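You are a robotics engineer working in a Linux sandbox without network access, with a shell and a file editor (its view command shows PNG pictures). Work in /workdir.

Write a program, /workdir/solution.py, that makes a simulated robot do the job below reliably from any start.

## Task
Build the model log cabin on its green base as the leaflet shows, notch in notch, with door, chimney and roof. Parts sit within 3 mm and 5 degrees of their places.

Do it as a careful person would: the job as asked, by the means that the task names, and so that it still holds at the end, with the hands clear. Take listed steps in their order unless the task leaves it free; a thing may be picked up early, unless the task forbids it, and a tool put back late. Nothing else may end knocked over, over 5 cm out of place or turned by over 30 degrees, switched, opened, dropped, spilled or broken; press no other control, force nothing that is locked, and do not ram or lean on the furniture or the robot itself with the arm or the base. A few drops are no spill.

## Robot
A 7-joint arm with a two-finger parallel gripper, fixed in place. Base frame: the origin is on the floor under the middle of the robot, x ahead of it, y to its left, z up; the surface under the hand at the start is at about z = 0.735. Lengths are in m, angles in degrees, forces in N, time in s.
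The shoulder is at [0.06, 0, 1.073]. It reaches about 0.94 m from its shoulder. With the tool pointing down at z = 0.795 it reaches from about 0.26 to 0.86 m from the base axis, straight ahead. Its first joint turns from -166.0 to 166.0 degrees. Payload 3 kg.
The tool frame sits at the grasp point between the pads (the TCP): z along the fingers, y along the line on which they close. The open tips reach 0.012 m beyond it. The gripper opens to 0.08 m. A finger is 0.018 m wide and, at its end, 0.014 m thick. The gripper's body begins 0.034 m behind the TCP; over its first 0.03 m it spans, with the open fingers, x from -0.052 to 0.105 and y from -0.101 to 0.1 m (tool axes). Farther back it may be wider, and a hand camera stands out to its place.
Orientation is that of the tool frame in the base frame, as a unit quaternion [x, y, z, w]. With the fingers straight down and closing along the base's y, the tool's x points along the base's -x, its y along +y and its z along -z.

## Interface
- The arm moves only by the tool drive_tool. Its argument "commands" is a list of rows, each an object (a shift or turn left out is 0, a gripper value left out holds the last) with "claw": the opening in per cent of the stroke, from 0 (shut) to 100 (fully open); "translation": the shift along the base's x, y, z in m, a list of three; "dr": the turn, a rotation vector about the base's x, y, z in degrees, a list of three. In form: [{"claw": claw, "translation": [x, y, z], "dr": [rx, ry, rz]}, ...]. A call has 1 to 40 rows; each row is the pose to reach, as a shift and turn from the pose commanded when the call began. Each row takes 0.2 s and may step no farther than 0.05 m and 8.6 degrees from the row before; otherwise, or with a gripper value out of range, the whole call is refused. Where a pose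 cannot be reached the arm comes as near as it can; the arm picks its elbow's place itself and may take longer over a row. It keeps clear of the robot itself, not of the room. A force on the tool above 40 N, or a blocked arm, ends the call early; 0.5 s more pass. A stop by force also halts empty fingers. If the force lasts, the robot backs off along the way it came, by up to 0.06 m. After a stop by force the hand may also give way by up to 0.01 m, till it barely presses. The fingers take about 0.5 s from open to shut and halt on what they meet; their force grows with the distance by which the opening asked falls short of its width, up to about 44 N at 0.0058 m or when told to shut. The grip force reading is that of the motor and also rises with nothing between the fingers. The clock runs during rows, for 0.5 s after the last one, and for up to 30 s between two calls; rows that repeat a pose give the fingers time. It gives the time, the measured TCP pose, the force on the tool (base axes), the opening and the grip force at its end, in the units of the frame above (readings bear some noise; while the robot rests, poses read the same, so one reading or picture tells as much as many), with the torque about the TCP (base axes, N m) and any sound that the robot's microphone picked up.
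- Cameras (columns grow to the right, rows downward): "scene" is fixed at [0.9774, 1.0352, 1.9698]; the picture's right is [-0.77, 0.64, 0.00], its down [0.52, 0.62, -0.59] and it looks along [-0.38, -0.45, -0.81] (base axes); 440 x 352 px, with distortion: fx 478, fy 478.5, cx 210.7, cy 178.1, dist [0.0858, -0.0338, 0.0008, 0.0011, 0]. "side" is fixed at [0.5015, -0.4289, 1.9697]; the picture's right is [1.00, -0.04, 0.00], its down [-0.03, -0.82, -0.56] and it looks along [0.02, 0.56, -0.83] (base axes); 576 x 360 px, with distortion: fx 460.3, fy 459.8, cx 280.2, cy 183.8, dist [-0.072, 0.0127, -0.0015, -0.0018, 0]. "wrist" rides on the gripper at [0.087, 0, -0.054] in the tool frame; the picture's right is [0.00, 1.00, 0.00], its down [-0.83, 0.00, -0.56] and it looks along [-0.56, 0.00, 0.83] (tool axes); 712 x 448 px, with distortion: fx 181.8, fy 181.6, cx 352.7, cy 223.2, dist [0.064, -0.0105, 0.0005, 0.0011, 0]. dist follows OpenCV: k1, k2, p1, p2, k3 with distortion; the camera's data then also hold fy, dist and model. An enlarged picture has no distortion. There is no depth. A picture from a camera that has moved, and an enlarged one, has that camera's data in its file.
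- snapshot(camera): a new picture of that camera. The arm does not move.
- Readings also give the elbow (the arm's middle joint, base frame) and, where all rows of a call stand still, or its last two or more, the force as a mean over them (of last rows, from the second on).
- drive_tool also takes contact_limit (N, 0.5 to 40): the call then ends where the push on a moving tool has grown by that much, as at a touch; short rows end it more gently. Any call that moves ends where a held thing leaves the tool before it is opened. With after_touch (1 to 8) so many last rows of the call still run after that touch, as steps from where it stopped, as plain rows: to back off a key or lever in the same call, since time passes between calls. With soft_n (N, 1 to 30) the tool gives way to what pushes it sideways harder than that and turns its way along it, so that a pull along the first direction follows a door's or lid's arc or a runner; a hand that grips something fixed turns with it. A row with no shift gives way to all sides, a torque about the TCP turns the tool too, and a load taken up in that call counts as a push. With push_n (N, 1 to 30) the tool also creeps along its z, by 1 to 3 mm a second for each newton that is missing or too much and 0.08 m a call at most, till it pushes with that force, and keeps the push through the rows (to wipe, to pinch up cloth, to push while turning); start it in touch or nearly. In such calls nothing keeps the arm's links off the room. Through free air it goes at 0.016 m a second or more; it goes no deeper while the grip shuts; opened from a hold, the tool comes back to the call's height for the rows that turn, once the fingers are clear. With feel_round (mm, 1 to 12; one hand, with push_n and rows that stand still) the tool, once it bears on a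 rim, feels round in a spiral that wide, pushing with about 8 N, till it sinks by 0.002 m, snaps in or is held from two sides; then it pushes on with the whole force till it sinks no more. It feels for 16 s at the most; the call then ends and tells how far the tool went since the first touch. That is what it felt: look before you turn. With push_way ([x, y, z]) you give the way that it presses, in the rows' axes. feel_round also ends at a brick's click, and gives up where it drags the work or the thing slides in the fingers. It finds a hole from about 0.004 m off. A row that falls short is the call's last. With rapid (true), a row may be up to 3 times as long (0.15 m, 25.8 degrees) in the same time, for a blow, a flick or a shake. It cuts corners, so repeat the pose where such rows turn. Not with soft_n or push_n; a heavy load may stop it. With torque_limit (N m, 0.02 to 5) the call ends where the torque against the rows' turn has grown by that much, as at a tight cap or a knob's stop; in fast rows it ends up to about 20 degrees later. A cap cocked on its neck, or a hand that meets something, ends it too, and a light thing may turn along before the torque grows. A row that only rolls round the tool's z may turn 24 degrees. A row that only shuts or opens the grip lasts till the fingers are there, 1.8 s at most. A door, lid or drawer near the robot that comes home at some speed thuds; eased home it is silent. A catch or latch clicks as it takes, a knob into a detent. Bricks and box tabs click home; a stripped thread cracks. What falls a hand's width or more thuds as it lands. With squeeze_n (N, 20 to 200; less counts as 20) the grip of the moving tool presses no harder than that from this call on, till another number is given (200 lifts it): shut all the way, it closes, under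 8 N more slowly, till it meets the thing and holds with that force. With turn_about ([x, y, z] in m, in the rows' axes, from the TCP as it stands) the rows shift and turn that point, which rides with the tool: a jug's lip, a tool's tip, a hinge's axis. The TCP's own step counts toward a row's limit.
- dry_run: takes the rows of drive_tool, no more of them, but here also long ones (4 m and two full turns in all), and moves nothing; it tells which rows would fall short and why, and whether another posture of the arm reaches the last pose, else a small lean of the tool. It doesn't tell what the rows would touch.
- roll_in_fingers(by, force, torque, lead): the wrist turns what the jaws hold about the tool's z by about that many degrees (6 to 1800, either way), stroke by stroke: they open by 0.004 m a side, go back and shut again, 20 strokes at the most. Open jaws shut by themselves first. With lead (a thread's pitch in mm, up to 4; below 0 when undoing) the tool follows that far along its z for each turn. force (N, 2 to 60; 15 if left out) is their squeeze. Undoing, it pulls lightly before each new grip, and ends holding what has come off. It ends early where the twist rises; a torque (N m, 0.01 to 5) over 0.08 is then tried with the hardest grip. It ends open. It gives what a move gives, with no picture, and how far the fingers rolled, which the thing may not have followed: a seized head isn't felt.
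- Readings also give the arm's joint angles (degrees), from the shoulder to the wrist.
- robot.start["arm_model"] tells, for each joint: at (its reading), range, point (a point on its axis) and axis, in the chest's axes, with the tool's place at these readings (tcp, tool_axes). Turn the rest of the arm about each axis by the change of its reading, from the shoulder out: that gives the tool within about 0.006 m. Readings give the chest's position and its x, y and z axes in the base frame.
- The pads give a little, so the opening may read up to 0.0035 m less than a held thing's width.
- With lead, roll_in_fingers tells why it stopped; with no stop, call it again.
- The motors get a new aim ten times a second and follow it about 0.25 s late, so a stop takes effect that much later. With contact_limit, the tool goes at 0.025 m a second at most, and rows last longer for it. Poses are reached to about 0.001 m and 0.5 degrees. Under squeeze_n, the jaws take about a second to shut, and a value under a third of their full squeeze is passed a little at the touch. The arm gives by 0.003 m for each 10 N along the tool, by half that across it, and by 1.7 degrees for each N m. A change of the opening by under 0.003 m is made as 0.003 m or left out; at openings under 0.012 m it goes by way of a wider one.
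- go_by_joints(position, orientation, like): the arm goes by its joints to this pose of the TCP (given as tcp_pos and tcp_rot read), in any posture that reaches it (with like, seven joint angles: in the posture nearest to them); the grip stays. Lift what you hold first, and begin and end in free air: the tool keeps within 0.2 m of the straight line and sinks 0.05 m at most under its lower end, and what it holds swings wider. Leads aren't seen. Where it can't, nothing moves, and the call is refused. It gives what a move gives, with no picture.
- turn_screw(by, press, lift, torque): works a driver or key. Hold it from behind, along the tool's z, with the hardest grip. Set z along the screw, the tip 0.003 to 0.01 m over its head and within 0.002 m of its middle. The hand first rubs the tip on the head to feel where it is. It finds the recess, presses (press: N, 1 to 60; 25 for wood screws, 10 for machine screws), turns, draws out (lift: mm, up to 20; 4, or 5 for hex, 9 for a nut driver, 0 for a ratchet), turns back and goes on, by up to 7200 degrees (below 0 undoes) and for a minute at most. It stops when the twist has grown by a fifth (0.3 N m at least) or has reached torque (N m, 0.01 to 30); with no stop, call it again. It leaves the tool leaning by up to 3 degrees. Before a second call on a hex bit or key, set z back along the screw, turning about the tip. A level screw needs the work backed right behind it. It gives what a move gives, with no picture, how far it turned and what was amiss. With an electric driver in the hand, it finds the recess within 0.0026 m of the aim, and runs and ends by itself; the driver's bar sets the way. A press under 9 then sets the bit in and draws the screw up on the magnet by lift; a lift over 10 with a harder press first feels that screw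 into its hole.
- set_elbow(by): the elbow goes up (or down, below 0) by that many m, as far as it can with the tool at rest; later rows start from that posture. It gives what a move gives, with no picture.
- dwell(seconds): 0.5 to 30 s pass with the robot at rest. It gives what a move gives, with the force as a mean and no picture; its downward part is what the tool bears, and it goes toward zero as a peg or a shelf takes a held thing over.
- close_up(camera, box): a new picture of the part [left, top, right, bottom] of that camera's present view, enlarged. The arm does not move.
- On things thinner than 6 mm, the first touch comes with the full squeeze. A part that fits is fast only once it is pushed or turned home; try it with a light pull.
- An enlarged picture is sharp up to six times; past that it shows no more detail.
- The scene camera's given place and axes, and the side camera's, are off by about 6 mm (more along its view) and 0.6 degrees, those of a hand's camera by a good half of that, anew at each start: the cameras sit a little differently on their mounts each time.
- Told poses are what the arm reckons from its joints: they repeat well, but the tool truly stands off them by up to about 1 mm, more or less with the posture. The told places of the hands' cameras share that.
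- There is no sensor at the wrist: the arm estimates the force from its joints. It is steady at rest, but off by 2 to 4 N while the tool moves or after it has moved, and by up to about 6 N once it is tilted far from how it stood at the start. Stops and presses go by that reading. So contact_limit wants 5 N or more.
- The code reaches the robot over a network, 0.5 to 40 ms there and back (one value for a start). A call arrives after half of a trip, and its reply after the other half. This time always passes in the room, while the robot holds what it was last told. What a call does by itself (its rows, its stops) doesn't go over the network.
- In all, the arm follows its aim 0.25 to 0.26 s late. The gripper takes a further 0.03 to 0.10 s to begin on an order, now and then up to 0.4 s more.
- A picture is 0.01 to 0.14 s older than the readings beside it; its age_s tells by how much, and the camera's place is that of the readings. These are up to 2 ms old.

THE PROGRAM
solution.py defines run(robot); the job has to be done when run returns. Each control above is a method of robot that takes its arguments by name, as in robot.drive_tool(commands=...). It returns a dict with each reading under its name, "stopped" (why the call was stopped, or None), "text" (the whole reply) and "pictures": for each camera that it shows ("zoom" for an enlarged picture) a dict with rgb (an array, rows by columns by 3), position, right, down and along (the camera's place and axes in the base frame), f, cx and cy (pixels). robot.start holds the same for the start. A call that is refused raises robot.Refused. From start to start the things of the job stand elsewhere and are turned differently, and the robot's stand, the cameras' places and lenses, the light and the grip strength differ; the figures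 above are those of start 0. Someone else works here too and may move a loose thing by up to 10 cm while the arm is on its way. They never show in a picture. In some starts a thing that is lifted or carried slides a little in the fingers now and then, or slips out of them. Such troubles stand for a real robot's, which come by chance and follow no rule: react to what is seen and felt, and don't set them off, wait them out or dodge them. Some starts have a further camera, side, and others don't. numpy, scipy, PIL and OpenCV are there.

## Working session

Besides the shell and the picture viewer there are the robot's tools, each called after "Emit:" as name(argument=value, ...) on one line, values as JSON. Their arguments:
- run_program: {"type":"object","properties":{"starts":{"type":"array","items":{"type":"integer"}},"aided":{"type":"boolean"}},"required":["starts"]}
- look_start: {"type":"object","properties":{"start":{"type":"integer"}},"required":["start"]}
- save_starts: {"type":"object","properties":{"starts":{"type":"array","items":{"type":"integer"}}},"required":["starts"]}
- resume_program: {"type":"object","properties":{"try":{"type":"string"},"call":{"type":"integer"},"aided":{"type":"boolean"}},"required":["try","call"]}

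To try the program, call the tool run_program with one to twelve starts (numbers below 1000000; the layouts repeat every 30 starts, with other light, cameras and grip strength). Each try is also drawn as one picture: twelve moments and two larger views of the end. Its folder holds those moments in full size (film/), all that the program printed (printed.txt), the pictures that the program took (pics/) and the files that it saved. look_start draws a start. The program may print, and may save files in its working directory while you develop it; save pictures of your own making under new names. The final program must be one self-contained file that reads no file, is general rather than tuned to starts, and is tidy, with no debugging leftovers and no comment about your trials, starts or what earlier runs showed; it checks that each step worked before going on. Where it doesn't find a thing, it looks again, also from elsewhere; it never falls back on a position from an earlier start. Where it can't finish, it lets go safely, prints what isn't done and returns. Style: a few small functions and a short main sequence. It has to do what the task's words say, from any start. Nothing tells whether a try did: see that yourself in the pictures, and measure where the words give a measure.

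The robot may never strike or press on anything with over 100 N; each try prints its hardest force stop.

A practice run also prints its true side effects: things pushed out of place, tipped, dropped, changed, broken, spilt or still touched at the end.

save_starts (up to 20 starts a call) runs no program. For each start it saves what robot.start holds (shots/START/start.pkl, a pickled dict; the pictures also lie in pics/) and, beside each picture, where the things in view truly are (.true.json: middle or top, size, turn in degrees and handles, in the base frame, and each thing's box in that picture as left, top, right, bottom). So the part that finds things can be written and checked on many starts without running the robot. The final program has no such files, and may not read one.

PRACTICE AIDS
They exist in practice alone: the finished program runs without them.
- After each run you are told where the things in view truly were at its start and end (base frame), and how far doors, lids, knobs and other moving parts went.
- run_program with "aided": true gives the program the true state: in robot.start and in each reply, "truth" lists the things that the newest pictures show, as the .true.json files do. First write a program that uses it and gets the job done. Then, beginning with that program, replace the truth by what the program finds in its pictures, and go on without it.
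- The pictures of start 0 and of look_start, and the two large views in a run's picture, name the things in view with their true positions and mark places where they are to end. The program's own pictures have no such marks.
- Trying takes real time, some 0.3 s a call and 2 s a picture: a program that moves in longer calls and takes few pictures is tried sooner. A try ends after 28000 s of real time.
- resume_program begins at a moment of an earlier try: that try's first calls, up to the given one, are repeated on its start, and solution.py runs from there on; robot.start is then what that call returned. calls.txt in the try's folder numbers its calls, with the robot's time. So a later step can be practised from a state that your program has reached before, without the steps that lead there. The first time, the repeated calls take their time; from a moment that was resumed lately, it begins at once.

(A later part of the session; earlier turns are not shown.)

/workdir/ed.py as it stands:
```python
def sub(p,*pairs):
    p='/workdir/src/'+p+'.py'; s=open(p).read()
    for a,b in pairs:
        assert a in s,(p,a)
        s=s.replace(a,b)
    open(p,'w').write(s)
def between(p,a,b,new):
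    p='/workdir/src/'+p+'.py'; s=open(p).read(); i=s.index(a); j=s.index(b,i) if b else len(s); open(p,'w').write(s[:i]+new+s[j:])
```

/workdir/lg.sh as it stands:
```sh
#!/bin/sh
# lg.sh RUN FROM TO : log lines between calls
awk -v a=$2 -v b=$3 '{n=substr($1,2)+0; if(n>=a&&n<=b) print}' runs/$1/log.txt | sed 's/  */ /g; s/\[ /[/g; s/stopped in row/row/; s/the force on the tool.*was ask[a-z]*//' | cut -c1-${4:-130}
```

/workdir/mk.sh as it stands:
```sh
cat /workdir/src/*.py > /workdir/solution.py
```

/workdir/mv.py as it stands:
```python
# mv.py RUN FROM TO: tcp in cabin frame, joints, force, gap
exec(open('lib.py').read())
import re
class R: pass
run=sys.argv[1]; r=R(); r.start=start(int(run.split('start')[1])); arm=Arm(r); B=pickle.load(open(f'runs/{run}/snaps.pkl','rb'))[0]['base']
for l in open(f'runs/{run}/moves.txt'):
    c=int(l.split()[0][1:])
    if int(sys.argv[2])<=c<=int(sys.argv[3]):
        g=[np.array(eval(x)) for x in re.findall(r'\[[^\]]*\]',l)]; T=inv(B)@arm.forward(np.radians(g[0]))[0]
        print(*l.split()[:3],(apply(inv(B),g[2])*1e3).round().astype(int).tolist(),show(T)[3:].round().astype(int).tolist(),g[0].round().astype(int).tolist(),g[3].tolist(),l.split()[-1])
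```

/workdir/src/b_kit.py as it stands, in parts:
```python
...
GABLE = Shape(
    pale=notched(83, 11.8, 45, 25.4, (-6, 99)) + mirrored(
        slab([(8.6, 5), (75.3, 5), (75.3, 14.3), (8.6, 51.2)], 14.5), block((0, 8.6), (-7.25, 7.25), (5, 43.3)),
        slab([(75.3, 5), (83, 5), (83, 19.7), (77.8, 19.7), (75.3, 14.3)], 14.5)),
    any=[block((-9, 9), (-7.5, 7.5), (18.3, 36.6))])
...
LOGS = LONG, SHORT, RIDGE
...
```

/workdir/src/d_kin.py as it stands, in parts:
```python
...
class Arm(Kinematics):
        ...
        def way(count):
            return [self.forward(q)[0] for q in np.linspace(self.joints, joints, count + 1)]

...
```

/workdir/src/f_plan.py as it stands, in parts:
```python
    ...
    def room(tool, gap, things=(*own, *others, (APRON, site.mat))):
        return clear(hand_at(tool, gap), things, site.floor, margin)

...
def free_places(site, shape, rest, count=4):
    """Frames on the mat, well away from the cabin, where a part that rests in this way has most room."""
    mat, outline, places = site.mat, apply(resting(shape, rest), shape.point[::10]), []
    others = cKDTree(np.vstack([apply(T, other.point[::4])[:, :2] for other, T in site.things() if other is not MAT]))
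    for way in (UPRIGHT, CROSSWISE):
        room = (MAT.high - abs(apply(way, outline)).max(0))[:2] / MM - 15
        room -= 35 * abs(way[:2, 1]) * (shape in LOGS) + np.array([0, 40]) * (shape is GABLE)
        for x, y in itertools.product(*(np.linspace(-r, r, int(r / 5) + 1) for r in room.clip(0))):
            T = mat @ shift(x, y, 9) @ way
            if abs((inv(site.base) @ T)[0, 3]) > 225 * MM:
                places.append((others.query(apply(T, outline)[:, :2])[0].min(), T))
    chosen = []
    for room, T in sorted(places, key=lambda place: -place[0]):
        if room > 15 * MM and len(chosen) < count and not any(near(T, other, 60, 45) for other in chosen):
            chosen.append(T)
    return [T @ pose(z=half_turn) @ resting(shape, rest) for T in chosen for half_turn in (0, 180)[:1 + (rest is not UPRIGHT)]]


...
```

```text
truly, at the start (base frame, m): model cabin base middle [0.364, 0.454, 0.759], turned -45.0 degrees; long toy log middle [0.171, 0.328, 0.747], turned -36.0 degrees; long toy log middle [0.108, 0.54, 0.756], turned -45.0 degrees; short toy log middle [0.459, 0.105, 0.756], turned 145.0 degrees; short toy log middle [0.448, 0.2, 0.756], turned -45.0 degrees; long toy log middle [0.144, 0.575, 0.756], turned -45.0 degrees; long toy log middle [0.179, 0.61, 0.756], turned -45.0 degrees; short toy log middle [0.483, 0.235, 0.756], turned -45.0 degrees; short toy log middle [0.518, 0.271, 0.756], turned -45.0 degrees; long toy log middle [0.214, 0.646, 0.756], turned -45.0 degrees; long toy log middle [0.276, 0.771, 0.752], turned -141.0 degrees; toy gable middle [0.554, 0.306, 0.775], turned -45.0 degrees; toy roof panel middle [-0.016, 0.731, 0.752], turned -161.0 degrees; toy gable middle [0.589, 0.342, 0.775], turned -45.0 degrees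; toy roof panel middle [0.599, 0.093, 0.752], turned -29.0 degrees; toy ridge pole middle [0.25, 0.342, 0.752], turned -45.0 degrees
truly, at the end (base frame, m): model cabin base middle [0.364, 0.454, 0.759], turned -45.0 degrees; long toy log middle [0.322, 0.431, 0.799], turned -45.0 degrees; long toy log middle [0.386, 0.495, 0.799], turned -45.0 degrees; short toy log middle [0.312, 0.506, 0.811], turned 45.0 degrees; short toy log middle [0.312, 0.506, 0.786], turned -135.0 degrees; long toy log middle [0.386, 0.495, 0.774], turned -45.0 degrees; long toy log middle [0.322, 0.431, 0.774], turned -45.0 degrees; short toy log middle [0.396, 0.421, 0.786], turned -135.0 degrees; short toy log middle [0.397, 0.421, 0.811], turned -135.0 degrees; long toy log middle [0.387, 0.495, 0.823], turned -45.0 degrees; long toy log middle [0.322, 0.432, 0.823], turned -45.0 degrees; toy gable middle [0.397, 0.421, 0.855], turned -136.0 degrees; toy roof panel middle [-0.016, 0.731, 0.752], turned -161.0 degrees; toy gable middle [0.63, 0.382, 0.745], turned -45.0 degrees; toy roof panel middle [0.599, 0.093, 0.752], turned -30.0 degrees; toy ridge pole middle [0.066, 0.551, 0.752], turned -45.0 degrees
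Trying again: the gable is not where it was
TOPPLED 4 1
Trying again: a gable has moved
Traceback (most recent call last):
  File "solution.py", line 1705, in run
    _run(_Robot(robot))
    ~~~~^^^^^^^^^^^^^^^
  File "solution.py", line 1603, in run
    build(arm, site)
    ~~~~~^^^^^^^^^^^
  File "solution.py", line 1573, in build
    work(arm, site, shape, seat, attempts[step])
    ~~~~^^^^^^^^^^^^^^^^^^^^^^^^^^^^^^^^^^^^^^^^
  File "solution.py", line 1728, in work
    _work2(arm, site, shape, seat, attempt)
    ~~~~~~^^^^^^^^^^^^^^^^^^^^^^^^^^^^^^^^^
  File "solution.py", line 1666, in work
    _work(arm, site, shape, seat, attempt)
    ~~~~~^^^^^^^^^^^^^^^^^^^^^^^^^^^^^^^^^
  File "solution.py", line 1555, in work
    advance(arm, site, shape, seat, attempt)
    ~~~~~~~^^^^^^^^^^^^^^^^^^^^^^^^^^^^^^^^^
  File "solution.py", line 1546, in advance
    plan = choose_move(arm, site, shape, seat, attempt)
  File "solution.py", line 1534, in choose_move
    if plan := choose_part(arm, site, parts, seat if parts[0][0] is shape else None):
               ~~~~~~~~~~~^^^^^^^^^^^^^^^^^^^^^^^^^^^^^^^^^^^^^^^^^^^^^^^^^^^^^^^^^^
  File "solution.py", line 1066, in choose_part
    for goals in destinations(arm, site, parts[0][0], seat):
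                 ~~~~~~~~~~~~^^^^^^^^^^^^^^^^^^^^^^^^^^^^^^
  File "solution.py", line 1053, in destinations
    places = [place for place in free_places(site, shape, rest)
                                 ~~~~~~~~~~~^^^^^^^^^^^^^^^^^^^
  File "solution.py", line 1024, in free_places
    for x, y in itertools.product(*(np.linspace(-r, r, int(r / 5) + 1) for r in room)):
                ~~~~~~~~~~~~~~~~~^^^^^^^^^^^^^^^^^^^^^^^^^^^^^^^^^^^^^^^^^^^^^^^^^^^^^
  File "solution.py", line 1024, in <genexpr>
    for x, y in itertools.product(*(np.linspace(-r, r, int(r / 5) + 1) for r in room)):
                                    ~~~~~~~~~~~^^^^^^^^^^^^^^^^^^^^^^^
ValueError: Number of samples, -1, must be non-negative.

start 86: the program ran to its end; ended at 846 s after 521 calls; force stops 0; side effects: none; picture: runs/047_start86/film.png
truly, at the start (base frame, m): model cabin base middle [0.505, 0.312, 0.759], turned -45.0 degrees; long toy log middle [0.226, 0.329, 0.756], turned 153.0 degrees; long toy log middle [0.25, 0.398, 0.756], turned -45.0 degrees; short toy log middle [0.554, 0.023, 0.756], turned -45.0 degrees; short toy log middle [0.589, 0.059, 0.756], turned -45.0 degrees; long toy log middle [0.285, 0.433, 0.756], turned -45.0 degrees; long toy log middle [0.32, 0.469, 0.756], turned -45.0 degrees; short toy log middle [0.668, 0.057, 0.756], turned -38.0 degrees; short toy log middle [0.66, 0.129, 0.756], turned -45.0 degrees; long toy log middle [0.356, 0.504, 0.756], turned -45.0 degrees; long toy log middle [0.355, 0.733, 0.747], turned -38.0 degrees; toy gable middle [0.794, 0.098, 0.775], turned -134.0 degrees; toy roof panel middle [0.118, 0.603, 0.752], turned -94.0 degrees; toy gable middle [0.73, 0.2, 0.775], turned -45.0 degrees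; toy roof panel middle [0.71, -0.114, 0.752], turned 55.0 degrees; toy ridge pole middle [0.391, 0.2, 0.752], turned -45.0 degrees
truly, at the end (base frame, m): model cabin base middle [0.505, 0.312, 0.759], turned -45.0 degrees; long toy log middle [0.528, 0.354, 0.823], turned 135.0 degrees; long toy log middle [0.527, 0.353, 0.799], turned -45.0 degrees; short toy log middle [0.453, 0.364, 0.811], turned -134.0 degrees; short toy log middle [0.453, 0.364, 0.786], turned -135.0 degrees; long toy log middle [0.527, 0.354, 0.774], turned -45.0 degrees; long toy log middle [0.464, 0.29, 0.774], turned -45.0 degrees; short toy log middle [0.538, 0.28, 0.786], turned 45.0 degrees; short toy log middle [0.538, 0.279, 0.811], turned -135.0 degrees; long toy log middle [0.463, 0.289, 0.799], turned -45.0 degrees; long toy log middle [0.464, 0.29, 0.823], turned 135.0 degrees; toy gable middle [0.539, 0.279, 0.855], turned -135.0 degrees; toy roof panel middle [0.529, 0.355, 0.872], turned -45.0 degrees; toy gable middle [0.453, 0.364, 0.855], turned -135.0 degrees; toy roof panel middle [0.462, 0.289, 0.872], turned 135.0 degrees; toy ridge pole middle [0.495, 0.321, 0.883], turned -45.0 degrees
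Trying again: the long log slipped out of the fingers
Trying again: the long log is not where it was
Trying again: the robot refused a move: it found no way there; nothing moved

start 87: the program crashed; ended at 2589 s after 1065 calls; force stops 0; side effects: cabin gable0 is still touched; picture: runs/047_start87/film.png
truly, at the start (base frame, m): model cabin base middle [0.505, 0.383, 0.759], turned -45.0 degrees; long toy log middle [0.214, 0.433, 0.756], turned -45.0 degrees; long toy log middle [0.25, 0.469, 0.756], turned -45.0 degrees; short toy log middle [0.554, 0.094, 0.756], turned -45.0 degrees; short toy log middle [0.589, 0.129, 0.756], turned -45.0 degrees; long toy log middle [0.285, 0.504, 0.756], turned -45.0 degrees; long toy log middle [0.32, 0.54, 0.756], turned -45.0 degrees; short toy log middle [0.624, 0.165, 0.756], turned -45.0 degrees; short toy log middle [0.66, 0.2, 0.756], turned -45.0 degrees; long toy log middle [0.356, 0.575, 0.756], turned -45.0 degrees; long toy log middle [0.406, 0.647, 0.747], turned -45.0 degrees; toy gable middle [0.695, 0.235, 0.775], turned -45.0 degrees; toy roof panel middle [0.077, 0.666, 0.747], turned -139.0 degrees; toy gable middle [0.73, 0.271, 0.775], turned -45.0 degrees; toy roof panel middle [0.759, 0.03, 0.756], turned -156.0 degrees; toy ridge pole middle [0.376, 0.267, 0.752], turned -57.0 degrees
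truly, at the end (base frame, m): model cabin base middle [0.505, 0.383, 0.759], turned -45.0 degrees; long toy log middle [0.527, 0.425, 0.823], turned -45.0 degrees; long toy log middle [0.527, 0.425, 0.799], turned -45.0 degrees; short toy log middle [0.538, 0.35, 0.811], turned -135.0 degrees; short toy log middle [0.538, 0.351, 0.786], turned -135.0 degrees; long toy log middle [0.527, 0.424, 0.774], turned -45.0 degrees; long toy log middle [0.464, 0.361, 0.774], turned -45.0 degrees; short toy log middle [0.453, 0.435, 0.786], turned -135.0 degrees; short toy log middle [0.454, 0.435, 0.811], turned 45.0 degrees; long toy log middle [0.464, 0.361, 0.799], turned -45.0 degrees; long toy log middle [0.465, 0.36, 0.823], turned -45.0 degrees; toy gable middle [0.673, 0.212, 0.794], turned -47.0 degrees; toy roof panel middle [0.077, 0.666, 0.747], turned -139.0 degrees; toy gable middle [0.538, 0.35, 0.855], turned -135.0 degrees; toy roof panel middle [0.759, 0.03, 0.756], turned -156.0 degrees; toy ridge pole middle [0.265, 0.611, 0.752], turned -45.0 degrees
ost recent call last):
  File "<frozen runpy>", line 203, in _run_module_as_main
  File "<frozen runpy>", line 88, in _run_code
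  File "solution.py", line 1705, in run
    _run(_Robot(robot))
    ~~~~^^^^^^^^^^^^^^^
  File "solution.py", line 1603, in run
    build(arm, site)
    ~~~~~^^^^^^^^^^^
  File "solution.py", line 1573, in build
    work(arm, site, shape, seat, attempts[step])
    ~~~~^^^^^^^^^^^^^^^^^^^^^^^^^^^^^^^^^^^^^^^^
  File "solution.py", line 1728, in work
    _work2(arm, site, shape, seat, attempt)
    ~~~~~~^^^^^^^^^^^^^^^^^^^^^^^^^^^^^^^^^
  File "solution.py", line 1666, in work
    _work(arm, site, shape, seat, attempt)
    ~~~~~^^^^^^^^^^^^^^^^^^^^^^^^^^^^^^^^^
  File "solution.py", line 1555, in work
    advance(arm, site, shape, seat, attempt)
    ~~~~~~~^^^^^^^^^^^^^^^^^^^^^^^^^^^^^^^^^
  File "solution.py", line 1549, in advance
    set_down(arm, site, seat if arm.load[0] is shape else None)
    ~~~~~~~~^^^^^^^^^^^^^^^^^^^^^^^^^^^^^^^^^^^^^^^^^^^^^^^^^^^
  File "solution.py", line 1471, in set_down
    shape, (goal, gap) = arm.load[0], line_up(arm, site, seat)
                                      ~~~~~~~^^^^^^^^^^^^^^^^^
  File "solution.py", line 1432, in line_up
    goal = inv(site.base) @ choose_goal(arm, site, seat)
                            ~~~~~~~~~~~^^^^^^^^^^^^^^^^^
  File "solution.py", line 1076, in choose_goal
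    for goals in destinations(arm, site, shape, seat):
                 ~~~~~~~~~~~~^^^^^^^^^^^^^^^^^^^^^^^^
  File "solution.py", line 1053, in destinations
    places = [place for place in free_places(site, shape, rest)
                                 ~~~~~~~~~~~^^^^^^^^^^^^^^^^^^^
  File "solution.py", line 1024, in free_places
    for x, y in itertools.product(*(np.linspace(-r, r, int(r / 5) + 1) for r in room)):
                ~~~~~~~~~~~~~~~~~^^^^^^^^^^^^^^^^^^^^^^^^^^^^^^^^^^^^^^^^^^^^^^^^^^^^^
  File "solution.py", line 1024, in <genexpr>
    for x, y in itertools.product(*(np.linspace(-r, r, int(r / 5) + 1) for r in room)):
                                    ~~~~~~~~~~~^^^^^^^^^^^^^^^^^^^^^^^
    raise ValueError(
        f"Number of samples, {num}, must be non-negative."
    )
ValueError: Number of samples, -1, must be non-negative.

start 88: the program ran to its end; ended at 1221 s after 629 calls; force stops 0; side effects: none; picture: runs/047_start88/film.png
truly, at the start (base frame, m): model cabin base middle [0.435, 0.383, 0.759], turned -45.0 degrees; long toy log middle [0.144, 0.433, 0.756], turned -45.0 degrees; long toy log middle [0.179, 0.469, 0.756], turned -45.0 degrees; short toy log middle [0.483, 0.094, 0.756], turned -45.0 degrees; short toy log middle [0.518, 0.129, 0.756], turned -45.0 degrees; long toy log middle [0.214, 0.504, 0.756], turned -45.0 degrees; long toy log middle [0.25, 0.54, 0.756], turned -45.0 degrees; short toy log middle [0.554, 0.165, 0.756], turned -45.0 degrees; short toy log middle [0.589, 0.2, 0.756], turned -45.0 degrees; long toy log middle [0.285, 0.575, 0.756], turned -45.0 degrees; long toy log middle [0.296, 0.624, 0.756], turned -45.0 degrees; toy gable middle [0.624, 0.235, 0.775], turned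 -45.0 degrees; toy roof panel middle [0.028, 0.608, 0.752], turned -10.0 degrees; toy gable middle [0.66, 0.271, 0.775], turned -45.0 degrees; toy roof panel middle [0.698, 0.044, 0.753], turned 180.0 degrees; toy ridge pole middle [0.275, 0.201, 0.743], turned 134.0 degrees
truly, at the end (base frame, m): model cabin base middle [0.435, 0.383, 0.759], turned -45.0 degrees; long toy log middle [0.458, 0.425, 0.823], turned -45.0 degrees; long toy log middle [0.394, 0.361, 0.774], turned -45.0 degrees; short toy log middle [0.383, 0.436, 0.811], turned -135.0 degrees; short toy log middle [0.383, 0.435, 0.786], turned -135.0 degrees; long toy log middle [0.457, 0.425, 0.774], turned -45.0 degrees; long toy log middle [0.457, 0.425, 0.799], turned -45.0 degrees; short toy log middle [0.468, 0.351, 0.786], turned -135.0 degrees; short toy log middle [0.468, 0.35, 0.811], turned -135.0 degrees; long toy log middle [0.393, 0.361, 0.799], turned -45.0 degrees; long toy log middle [0.393, 0.361, 0.823], turned -45.0 degrees; toy gable middle [0.468, 0.35, 0.855], turned 45.0 degrees; toy roof panel middle [0.392, 0.359, 0.872], turned -45.0 degrees; toy gable middle [0.383, 0.435, 0.855], turned 45.0 degrees; toy roof panel middle [0.459, 0.426, 0.872], turned -45.0 degrees; toy ridge pole middle [0.425, 0.393, 0.883], turned 135.0 degrees
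Trying again: the gable is not where it was
Trying again: the long log is not where it was
TOPPLED 4 1
Trying again: a gable has moved
Trying again: there is no free way
Trying again: there is no free way
Trying again: there is no free way
Trying again: there is no free way
Trying again: the ridge pole does not stay put

start 89: the program ran to its end; ended at 3680 s after 1394 calls; force stops 1, the hardest at 40 N; side effects: none; picture: runs/047_start89/film.png
truly, at the start (base frame, m): model cabin base middle [0.528, -0.137, 0.759], turned -90.0 degrees; long toy log middle [0.294, 0.015, 0.747], turned 84.0 degrees; long toy log middle [0.408, 0.105, 0.756], turned -90.0 degrees; short toy log middle [0.358, -0.375, 0.756], turned -90.0 degrees; short toy log middle [0.408, -0.375, 0.756], turned -90.0 degrees; long toy log middle [0.458, 0.105, 0.756], turned -90.0 degrees; long toy log middle [0.508, 0.105, 0.756], turned -90.0 degrees; short toy log middle [0.458, -0.375, 0.756], turned -90.0 degrees; short toy log middle [0.508, -0.375, 0.756], turned -90.0 degrees; long toy log middle [0.558, 0.105, 0.756], turned -90.0 degrees; long toy log middle [0.663, 0.202, 0.747], turned -89.0 degrees; toy gable middle [0.558, -0.375, 0.775], turned -90.0 degrees; toy roof panel middle [0.462, 0.343, 0.748], turned 12.0 degrees; toy gable middle [0.601, -0.41, 0.775], turned 86.0 degrees; toy roof panel middle [0.375, -0.569, 0.753], turned 135.0 degrees; toy ridge pole middle [0.368, -0.135, 0.752], turned -90.0 degrees
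truly, at the end (base frame, m): model cabin base middle [0.528, -0.137, 0.759], turned -90.0 degrees; long toy log middle [0.158, 0.029, 0.058], turned 101.0 degrees; long toy log middle [0.483, -0.124, 0.774], turned -91.0 degrees; short toy log middle [0.529, -0.183, 0.811], turned 0.0 degrees; short toy log middle [0.529, -0.063, 0.787], turned 0.0 degrees; long toy log middle [0.573, -0.124, 0.774], turned -90.0 degrees; long toy log middle [0.574, -0.123, 0.799], turned -91.0 degrees; short toy log middle [0.528, -0.183, 0.787], turned -180.0 degrees; short toy log middle [0.529, -0.063, 0.811], turned 180.0 degrees; long toy log middle [0.483, -0.123, 0.799], turned -90.0 degrees; long toy log middle [0.573, -0.123, 0.823], turned -90.0 degrees; toy gable middle [0.47, -0.406, 0.827], turned -44.0 degrees; toy roof panel middle [0.462, 0.343, 0.748], turned 12.0 degrees; toy gable middle [0.651, -0.415, 0.75], turned 81.0 degrees; toy roof panel middle [0.375, -0.569, 0.753], turned 135.0 degrees; toy ridge pole middle [0.401, 0.133, 0.752], turned -90.0 degrees
Trying again: the long log does not go down
TOPPLED 4 1
Trying again: a gable has moved
Trying again: the long log slipped out of the fingers
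Trying again: the long log is not where it was
Trying again: no long log is in sight
Trying again: the long log is not where it was
Trying again: no long log can be gripped
Trying again: no long log is in sight
Trying again: the long log is not where it was
Trying again: the long log is not where it was
Trying again: no long log is in sight
Trying again: no long log is in sight
Trying again: the long log is not where it was
Trying again: the long log is not where it was
Trying again: no long log can be gripped
Not done: the long log could not be seated, so the steps from there on are left

start 72: the program crashed; ended at 625 s after 376 calls; force stops 0; side effects: none; picture: runs/047_start72/film.png
truly, at the start (base frame, m): model cabin base middle [0.541, 0.489, 0.759], turned -45.0 degrees; long toy log middle [0.232, 0.489, 0.747], turned -48.0 degrees; long toy log middle [0.285, 0.575, 0.756], turned -45.0 degrees; short toy log middle [0.589, 0.2, 0.756], turned -45.0 degrees; short toy log middle [0.624, 0.235, 0.756], turned -45.0 degrees; long toy log middle [0.32, 0.61, 0.756], turned -45.0 degrees; long toy log middle [0.356, 0.646, 0.756], turned -45.0 degrees; short toy log middle [0.66, 0.271, 0.756], turned -45.0 degrees; short toy log middle [0.671, 0.329, 0.756], turned -45.0 degrees; long toy log middle [0.391, 0.681, 0.756], turned -45.0 degrees; long toy log middle [0.426, 0.716, 0.756], turned -45.0 degrees; toy gable middle [0.73, 0.342, 0.775], turned -45.0 degrees; toy roof panel middle [0.17, 0.786, 0.752], turned -63.0 degrees; toy gable middle [0.766, 0.377, 0.775], turned -45.0 degrees; toy roof panel middle [0.775, 0.12, 0.752], turned 117.0 degrees; toy ridge pole middle [0.381, 0.316, 0.743], turned 121.0 degrees
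truly, at the end (base frame, m): model cabin base middle [0.541, 0.489, 0.759], turned -45.0 degrees; long toy log middle [0.499, 0.467, 0.823], turned -45.0 degrees; long toy log middle [0.563, 0.531, 0.799], turned -46.0 degrees; short toy log middle [0.489, 0.542, 0.811], turned -135.0 degrees; short toy log middle [0.574, 0.456, 0.811], turned -135.0 degrees; long toy log middle [0.563, 0.53, 0.774], turned -45.0 degrees; long toy log middle [0.5, 0.467, 0.774], turned -45.0 degrees; short toy log middle [0.489, 0.542, 0.787], turned -135.0 degrees; short toy log middle [0.573, 0.457, 0.787], turned -135.0 degrees; long toy log middle [0.499, 0.468, 0.799], turned -45.0 degrees; long toy log middle [0.564, 0.531, 0.823], turned -45.0 degrees; toy gable middle [0.761, 0.372, 0.754], turned -45.0 degrees; toy roof panel middle [0.17, 0.786, 0.752], turned -63.0 degrees; toy gable middle [0.805, 0.417, 0.745], turned -45.0 degrees; toy roof panel middle [0.775, 0.12, 0.752], turned 117.0 degrees; toy ridge pole middle [0.381, 0.316, 0.743], turned 121.0 degrees
TOPPLED 4 1
Trying again: a gable has moved
Traceback (most recent call last):
  File "solution.py", line 1705, in run
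    _run(_Robot(robot))
    ~~~~^^^^^^^^^^^^^^^
  File "solution.py", line 1603, in run
    build(arm, site)
    ~~~~~^^^^^^^^^^^
  File "solution.py", line 1573, in build
    work(arm, site, shape, seat, attempts[step])
    ~~~~^^^^^^^^^^^^^^^^^^^^^^^^^^^^^^^^^^^^^^^^
  File "solution.py", line 1728, in work
    _work2(arm, site, shape, seat, attempt)
    ~~~~~~^^^^^^^^^^^^^^^^^^^^^^^^^^^^^^^^^
  File "solution.py", line 1666, in work
    _work(arm, site, shape, seat, attempt)
    ~~~~~^^^^^^^^^^^^^^^^^^^^^^^^^^^^^^^^^
  File "solution.py", line 1555, in work
    advance(arm, site, shape, seat, attempt)
    ~~~~~~~^^^^^^^^^^^^^^^^^^^^^^^^^^^^^^^^^
  File "solution.py", line 1546, in advance
    plan = choose_move(arm, site, shape, seat, attempt)
  File "solution.py", line 1534, in choose_move
    if plan := choose_part(arm, site, parts, seat if parts[0][0] is shape else None):
               ~~~~~~~~~~~^^^^^^^^^^^^^^^^^^^^^^^^^^^^^^^^^^^^^^^^^^^^^^^^^^^^^^^^^^
  File "solution.py", line 1066, in choose_part
    for goals in destinations(arm, site, parts[0][0], seat):
                 ~~~~~~~~~~~~^^^^^^^^^^^^^^^^^^^^^^^^^^^^^^
  File "solution.py", line 1053, in destinations
    places = [place for place in free_places(site, shape, rest)
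                                 ~~~~~~~~~~~^^^^^^^^^^^^^^^^^^^
  File "solution.py", line 1024, in free_places
    for x, y in itertools.product(*(np.linspace(-r, r, int(r / 5) + 1) for r in room)):
                ~~~~~~~~~~~~~~~~~^^^^^^^^^^^^^^^^^^^^^^^^^^^^^^^^^^^^^^^^^^^^^^^^^^^^^
  File "solution.py", line 1024, in <genexpr>
    for x, y in itertools.product(*(np.linspace(-r, r, int(r / 5) + 1) for r in room)):
                                    ~~~~~~~~~~~^^^^^^^^^^^^^^^^^^^^^^^
ValueError: Number of samples, -1, must be non-negative.
```

```bash
cd /workdir; cat > e1.py <<'E'
from ed import *
sub('f_plan',('''        room -= 35 * abs(way[:2, 1]) * (shape in LOGS) + np.array([0, 60]) * (shape is GABLE)
''','''        room -= 35 * abs(way[:2, 1]) * (shape in LOGS) + np.array([0, 40]) * (shape is GABLE)
'''),('for r in room)):','for r in room.clip(0))):'))
E
python e1.py; sh mk.sh; for r in 70 89; do n=$(grep "long log slipped" runs/047_start$r/log.txt | head -1 | cut -d' ' -f1 | tr -d c); echo "== $r $n"; [ -n "$n" ] && { ./lg.sh 047_start$r $((n-9)) $((n+1)) 140 | grep -v " down \| shows "; python mv.py 047_start$r $((n-4)) $n; }; done; grep "Trying" runs/047_start70/log.txt | head -5
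```

```text
== 70 74
c67 sight long log 0.76 [-227.5 -69.8 -6.5 0.6 0.2 -0. ] pic21
c69 sight long log 0.73 [-227.8 -69.6 -6.4 1.5 0.2 -0. ] pic22
c70 take long log 0.85 [-264.4 -69.7 -2.3 -178.5 0.2 -0. ] [-36.6 0. 4. 180. 0. 0. ] 
c74 ! drive_tool row 5: the held thing left the tool; the commanded pose is [-0.3, -0.5, -0.6] 0.0205 []
c74 Trying again: the long log slipped out of the fingers
c71 drive 146.9 [-264, -71, 33] [-179, 0, 0] [70, 32, 4, 119, -5, 28, -58] [0.7, -1.2, -0.7] 0.0386
c72 drive 149.0 [-264, -69, -3] [-178, 0, 0] [71, 37, 3, 118, -6, 24, -56] [1.1, 0.5, 0.7] 0.0386
c73 drive 150.5 [-264, -69, -3] [-178, 0, 0] [71, 37, 3, 118, -6, 24, -56] [1.1, 0.5, 0.7] 0.0226
c74 drive 151.9 [-264, -69, 37] [-178, 0, 0] [71, 32, 2, 119, -4, 28, -58] [-0.3, -0.5, -0.6] 0.0205
== 89 303
c297 sight long log 0.76 [-138.5 -234.2 -15.6 -0.6 -0.3 173.9] pic75
c299 sight long log 0.75 [-138.5 -234.4 -15.7 -0.7 -0.3 173.9] pic76
c299 take long log 2.04 [-142.5 -234.1 -8.8 -179.2 -29.7 -6.5] [4. 0. 6.9 180. -30. 180. ] 
c303 ! drive_tool row 12: the held thing left the tool; the commanded pose is [-0.4, 2.6, -1.9] 0.0203 []
c303 Trying again: the long log slipped out of the fingers
c300 drive 478.5 [-160, -233, 21] [-179, -30, -7] [15, 5, 2, 169, -60, 32, -8] [-0.3, 1.3, 0.9] 0.0325
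c301 drive 480.6 [-142, -234, -9] [-180, -30, -6] [13, 14, -2, 166, -73, 29, 0] [0.3, 2.3, -0.1] 0.0325
c302 drive 481.8 [-142, -234, -9] [-180, -30, -6] [13, 14, -2, 166, -73, 29, 0] [0.2, 2.2, -0.3] 0.0227
c303 drive 484.9 [-142, -164, 31] [-179, -30, -6] [11, 8, 0, 161, -57, 34, -19] [-0.4, 2.6, -1.9] 0.0203
c74 Trying again: the long log slipped out of the fingers
c97 Trying again: the long log slipped out of the fingers
c229 Trying again: a gable has moved
c320 Trying again: the long log slipped out of the fingers
c394 Trying again: no long log can be gripped
```

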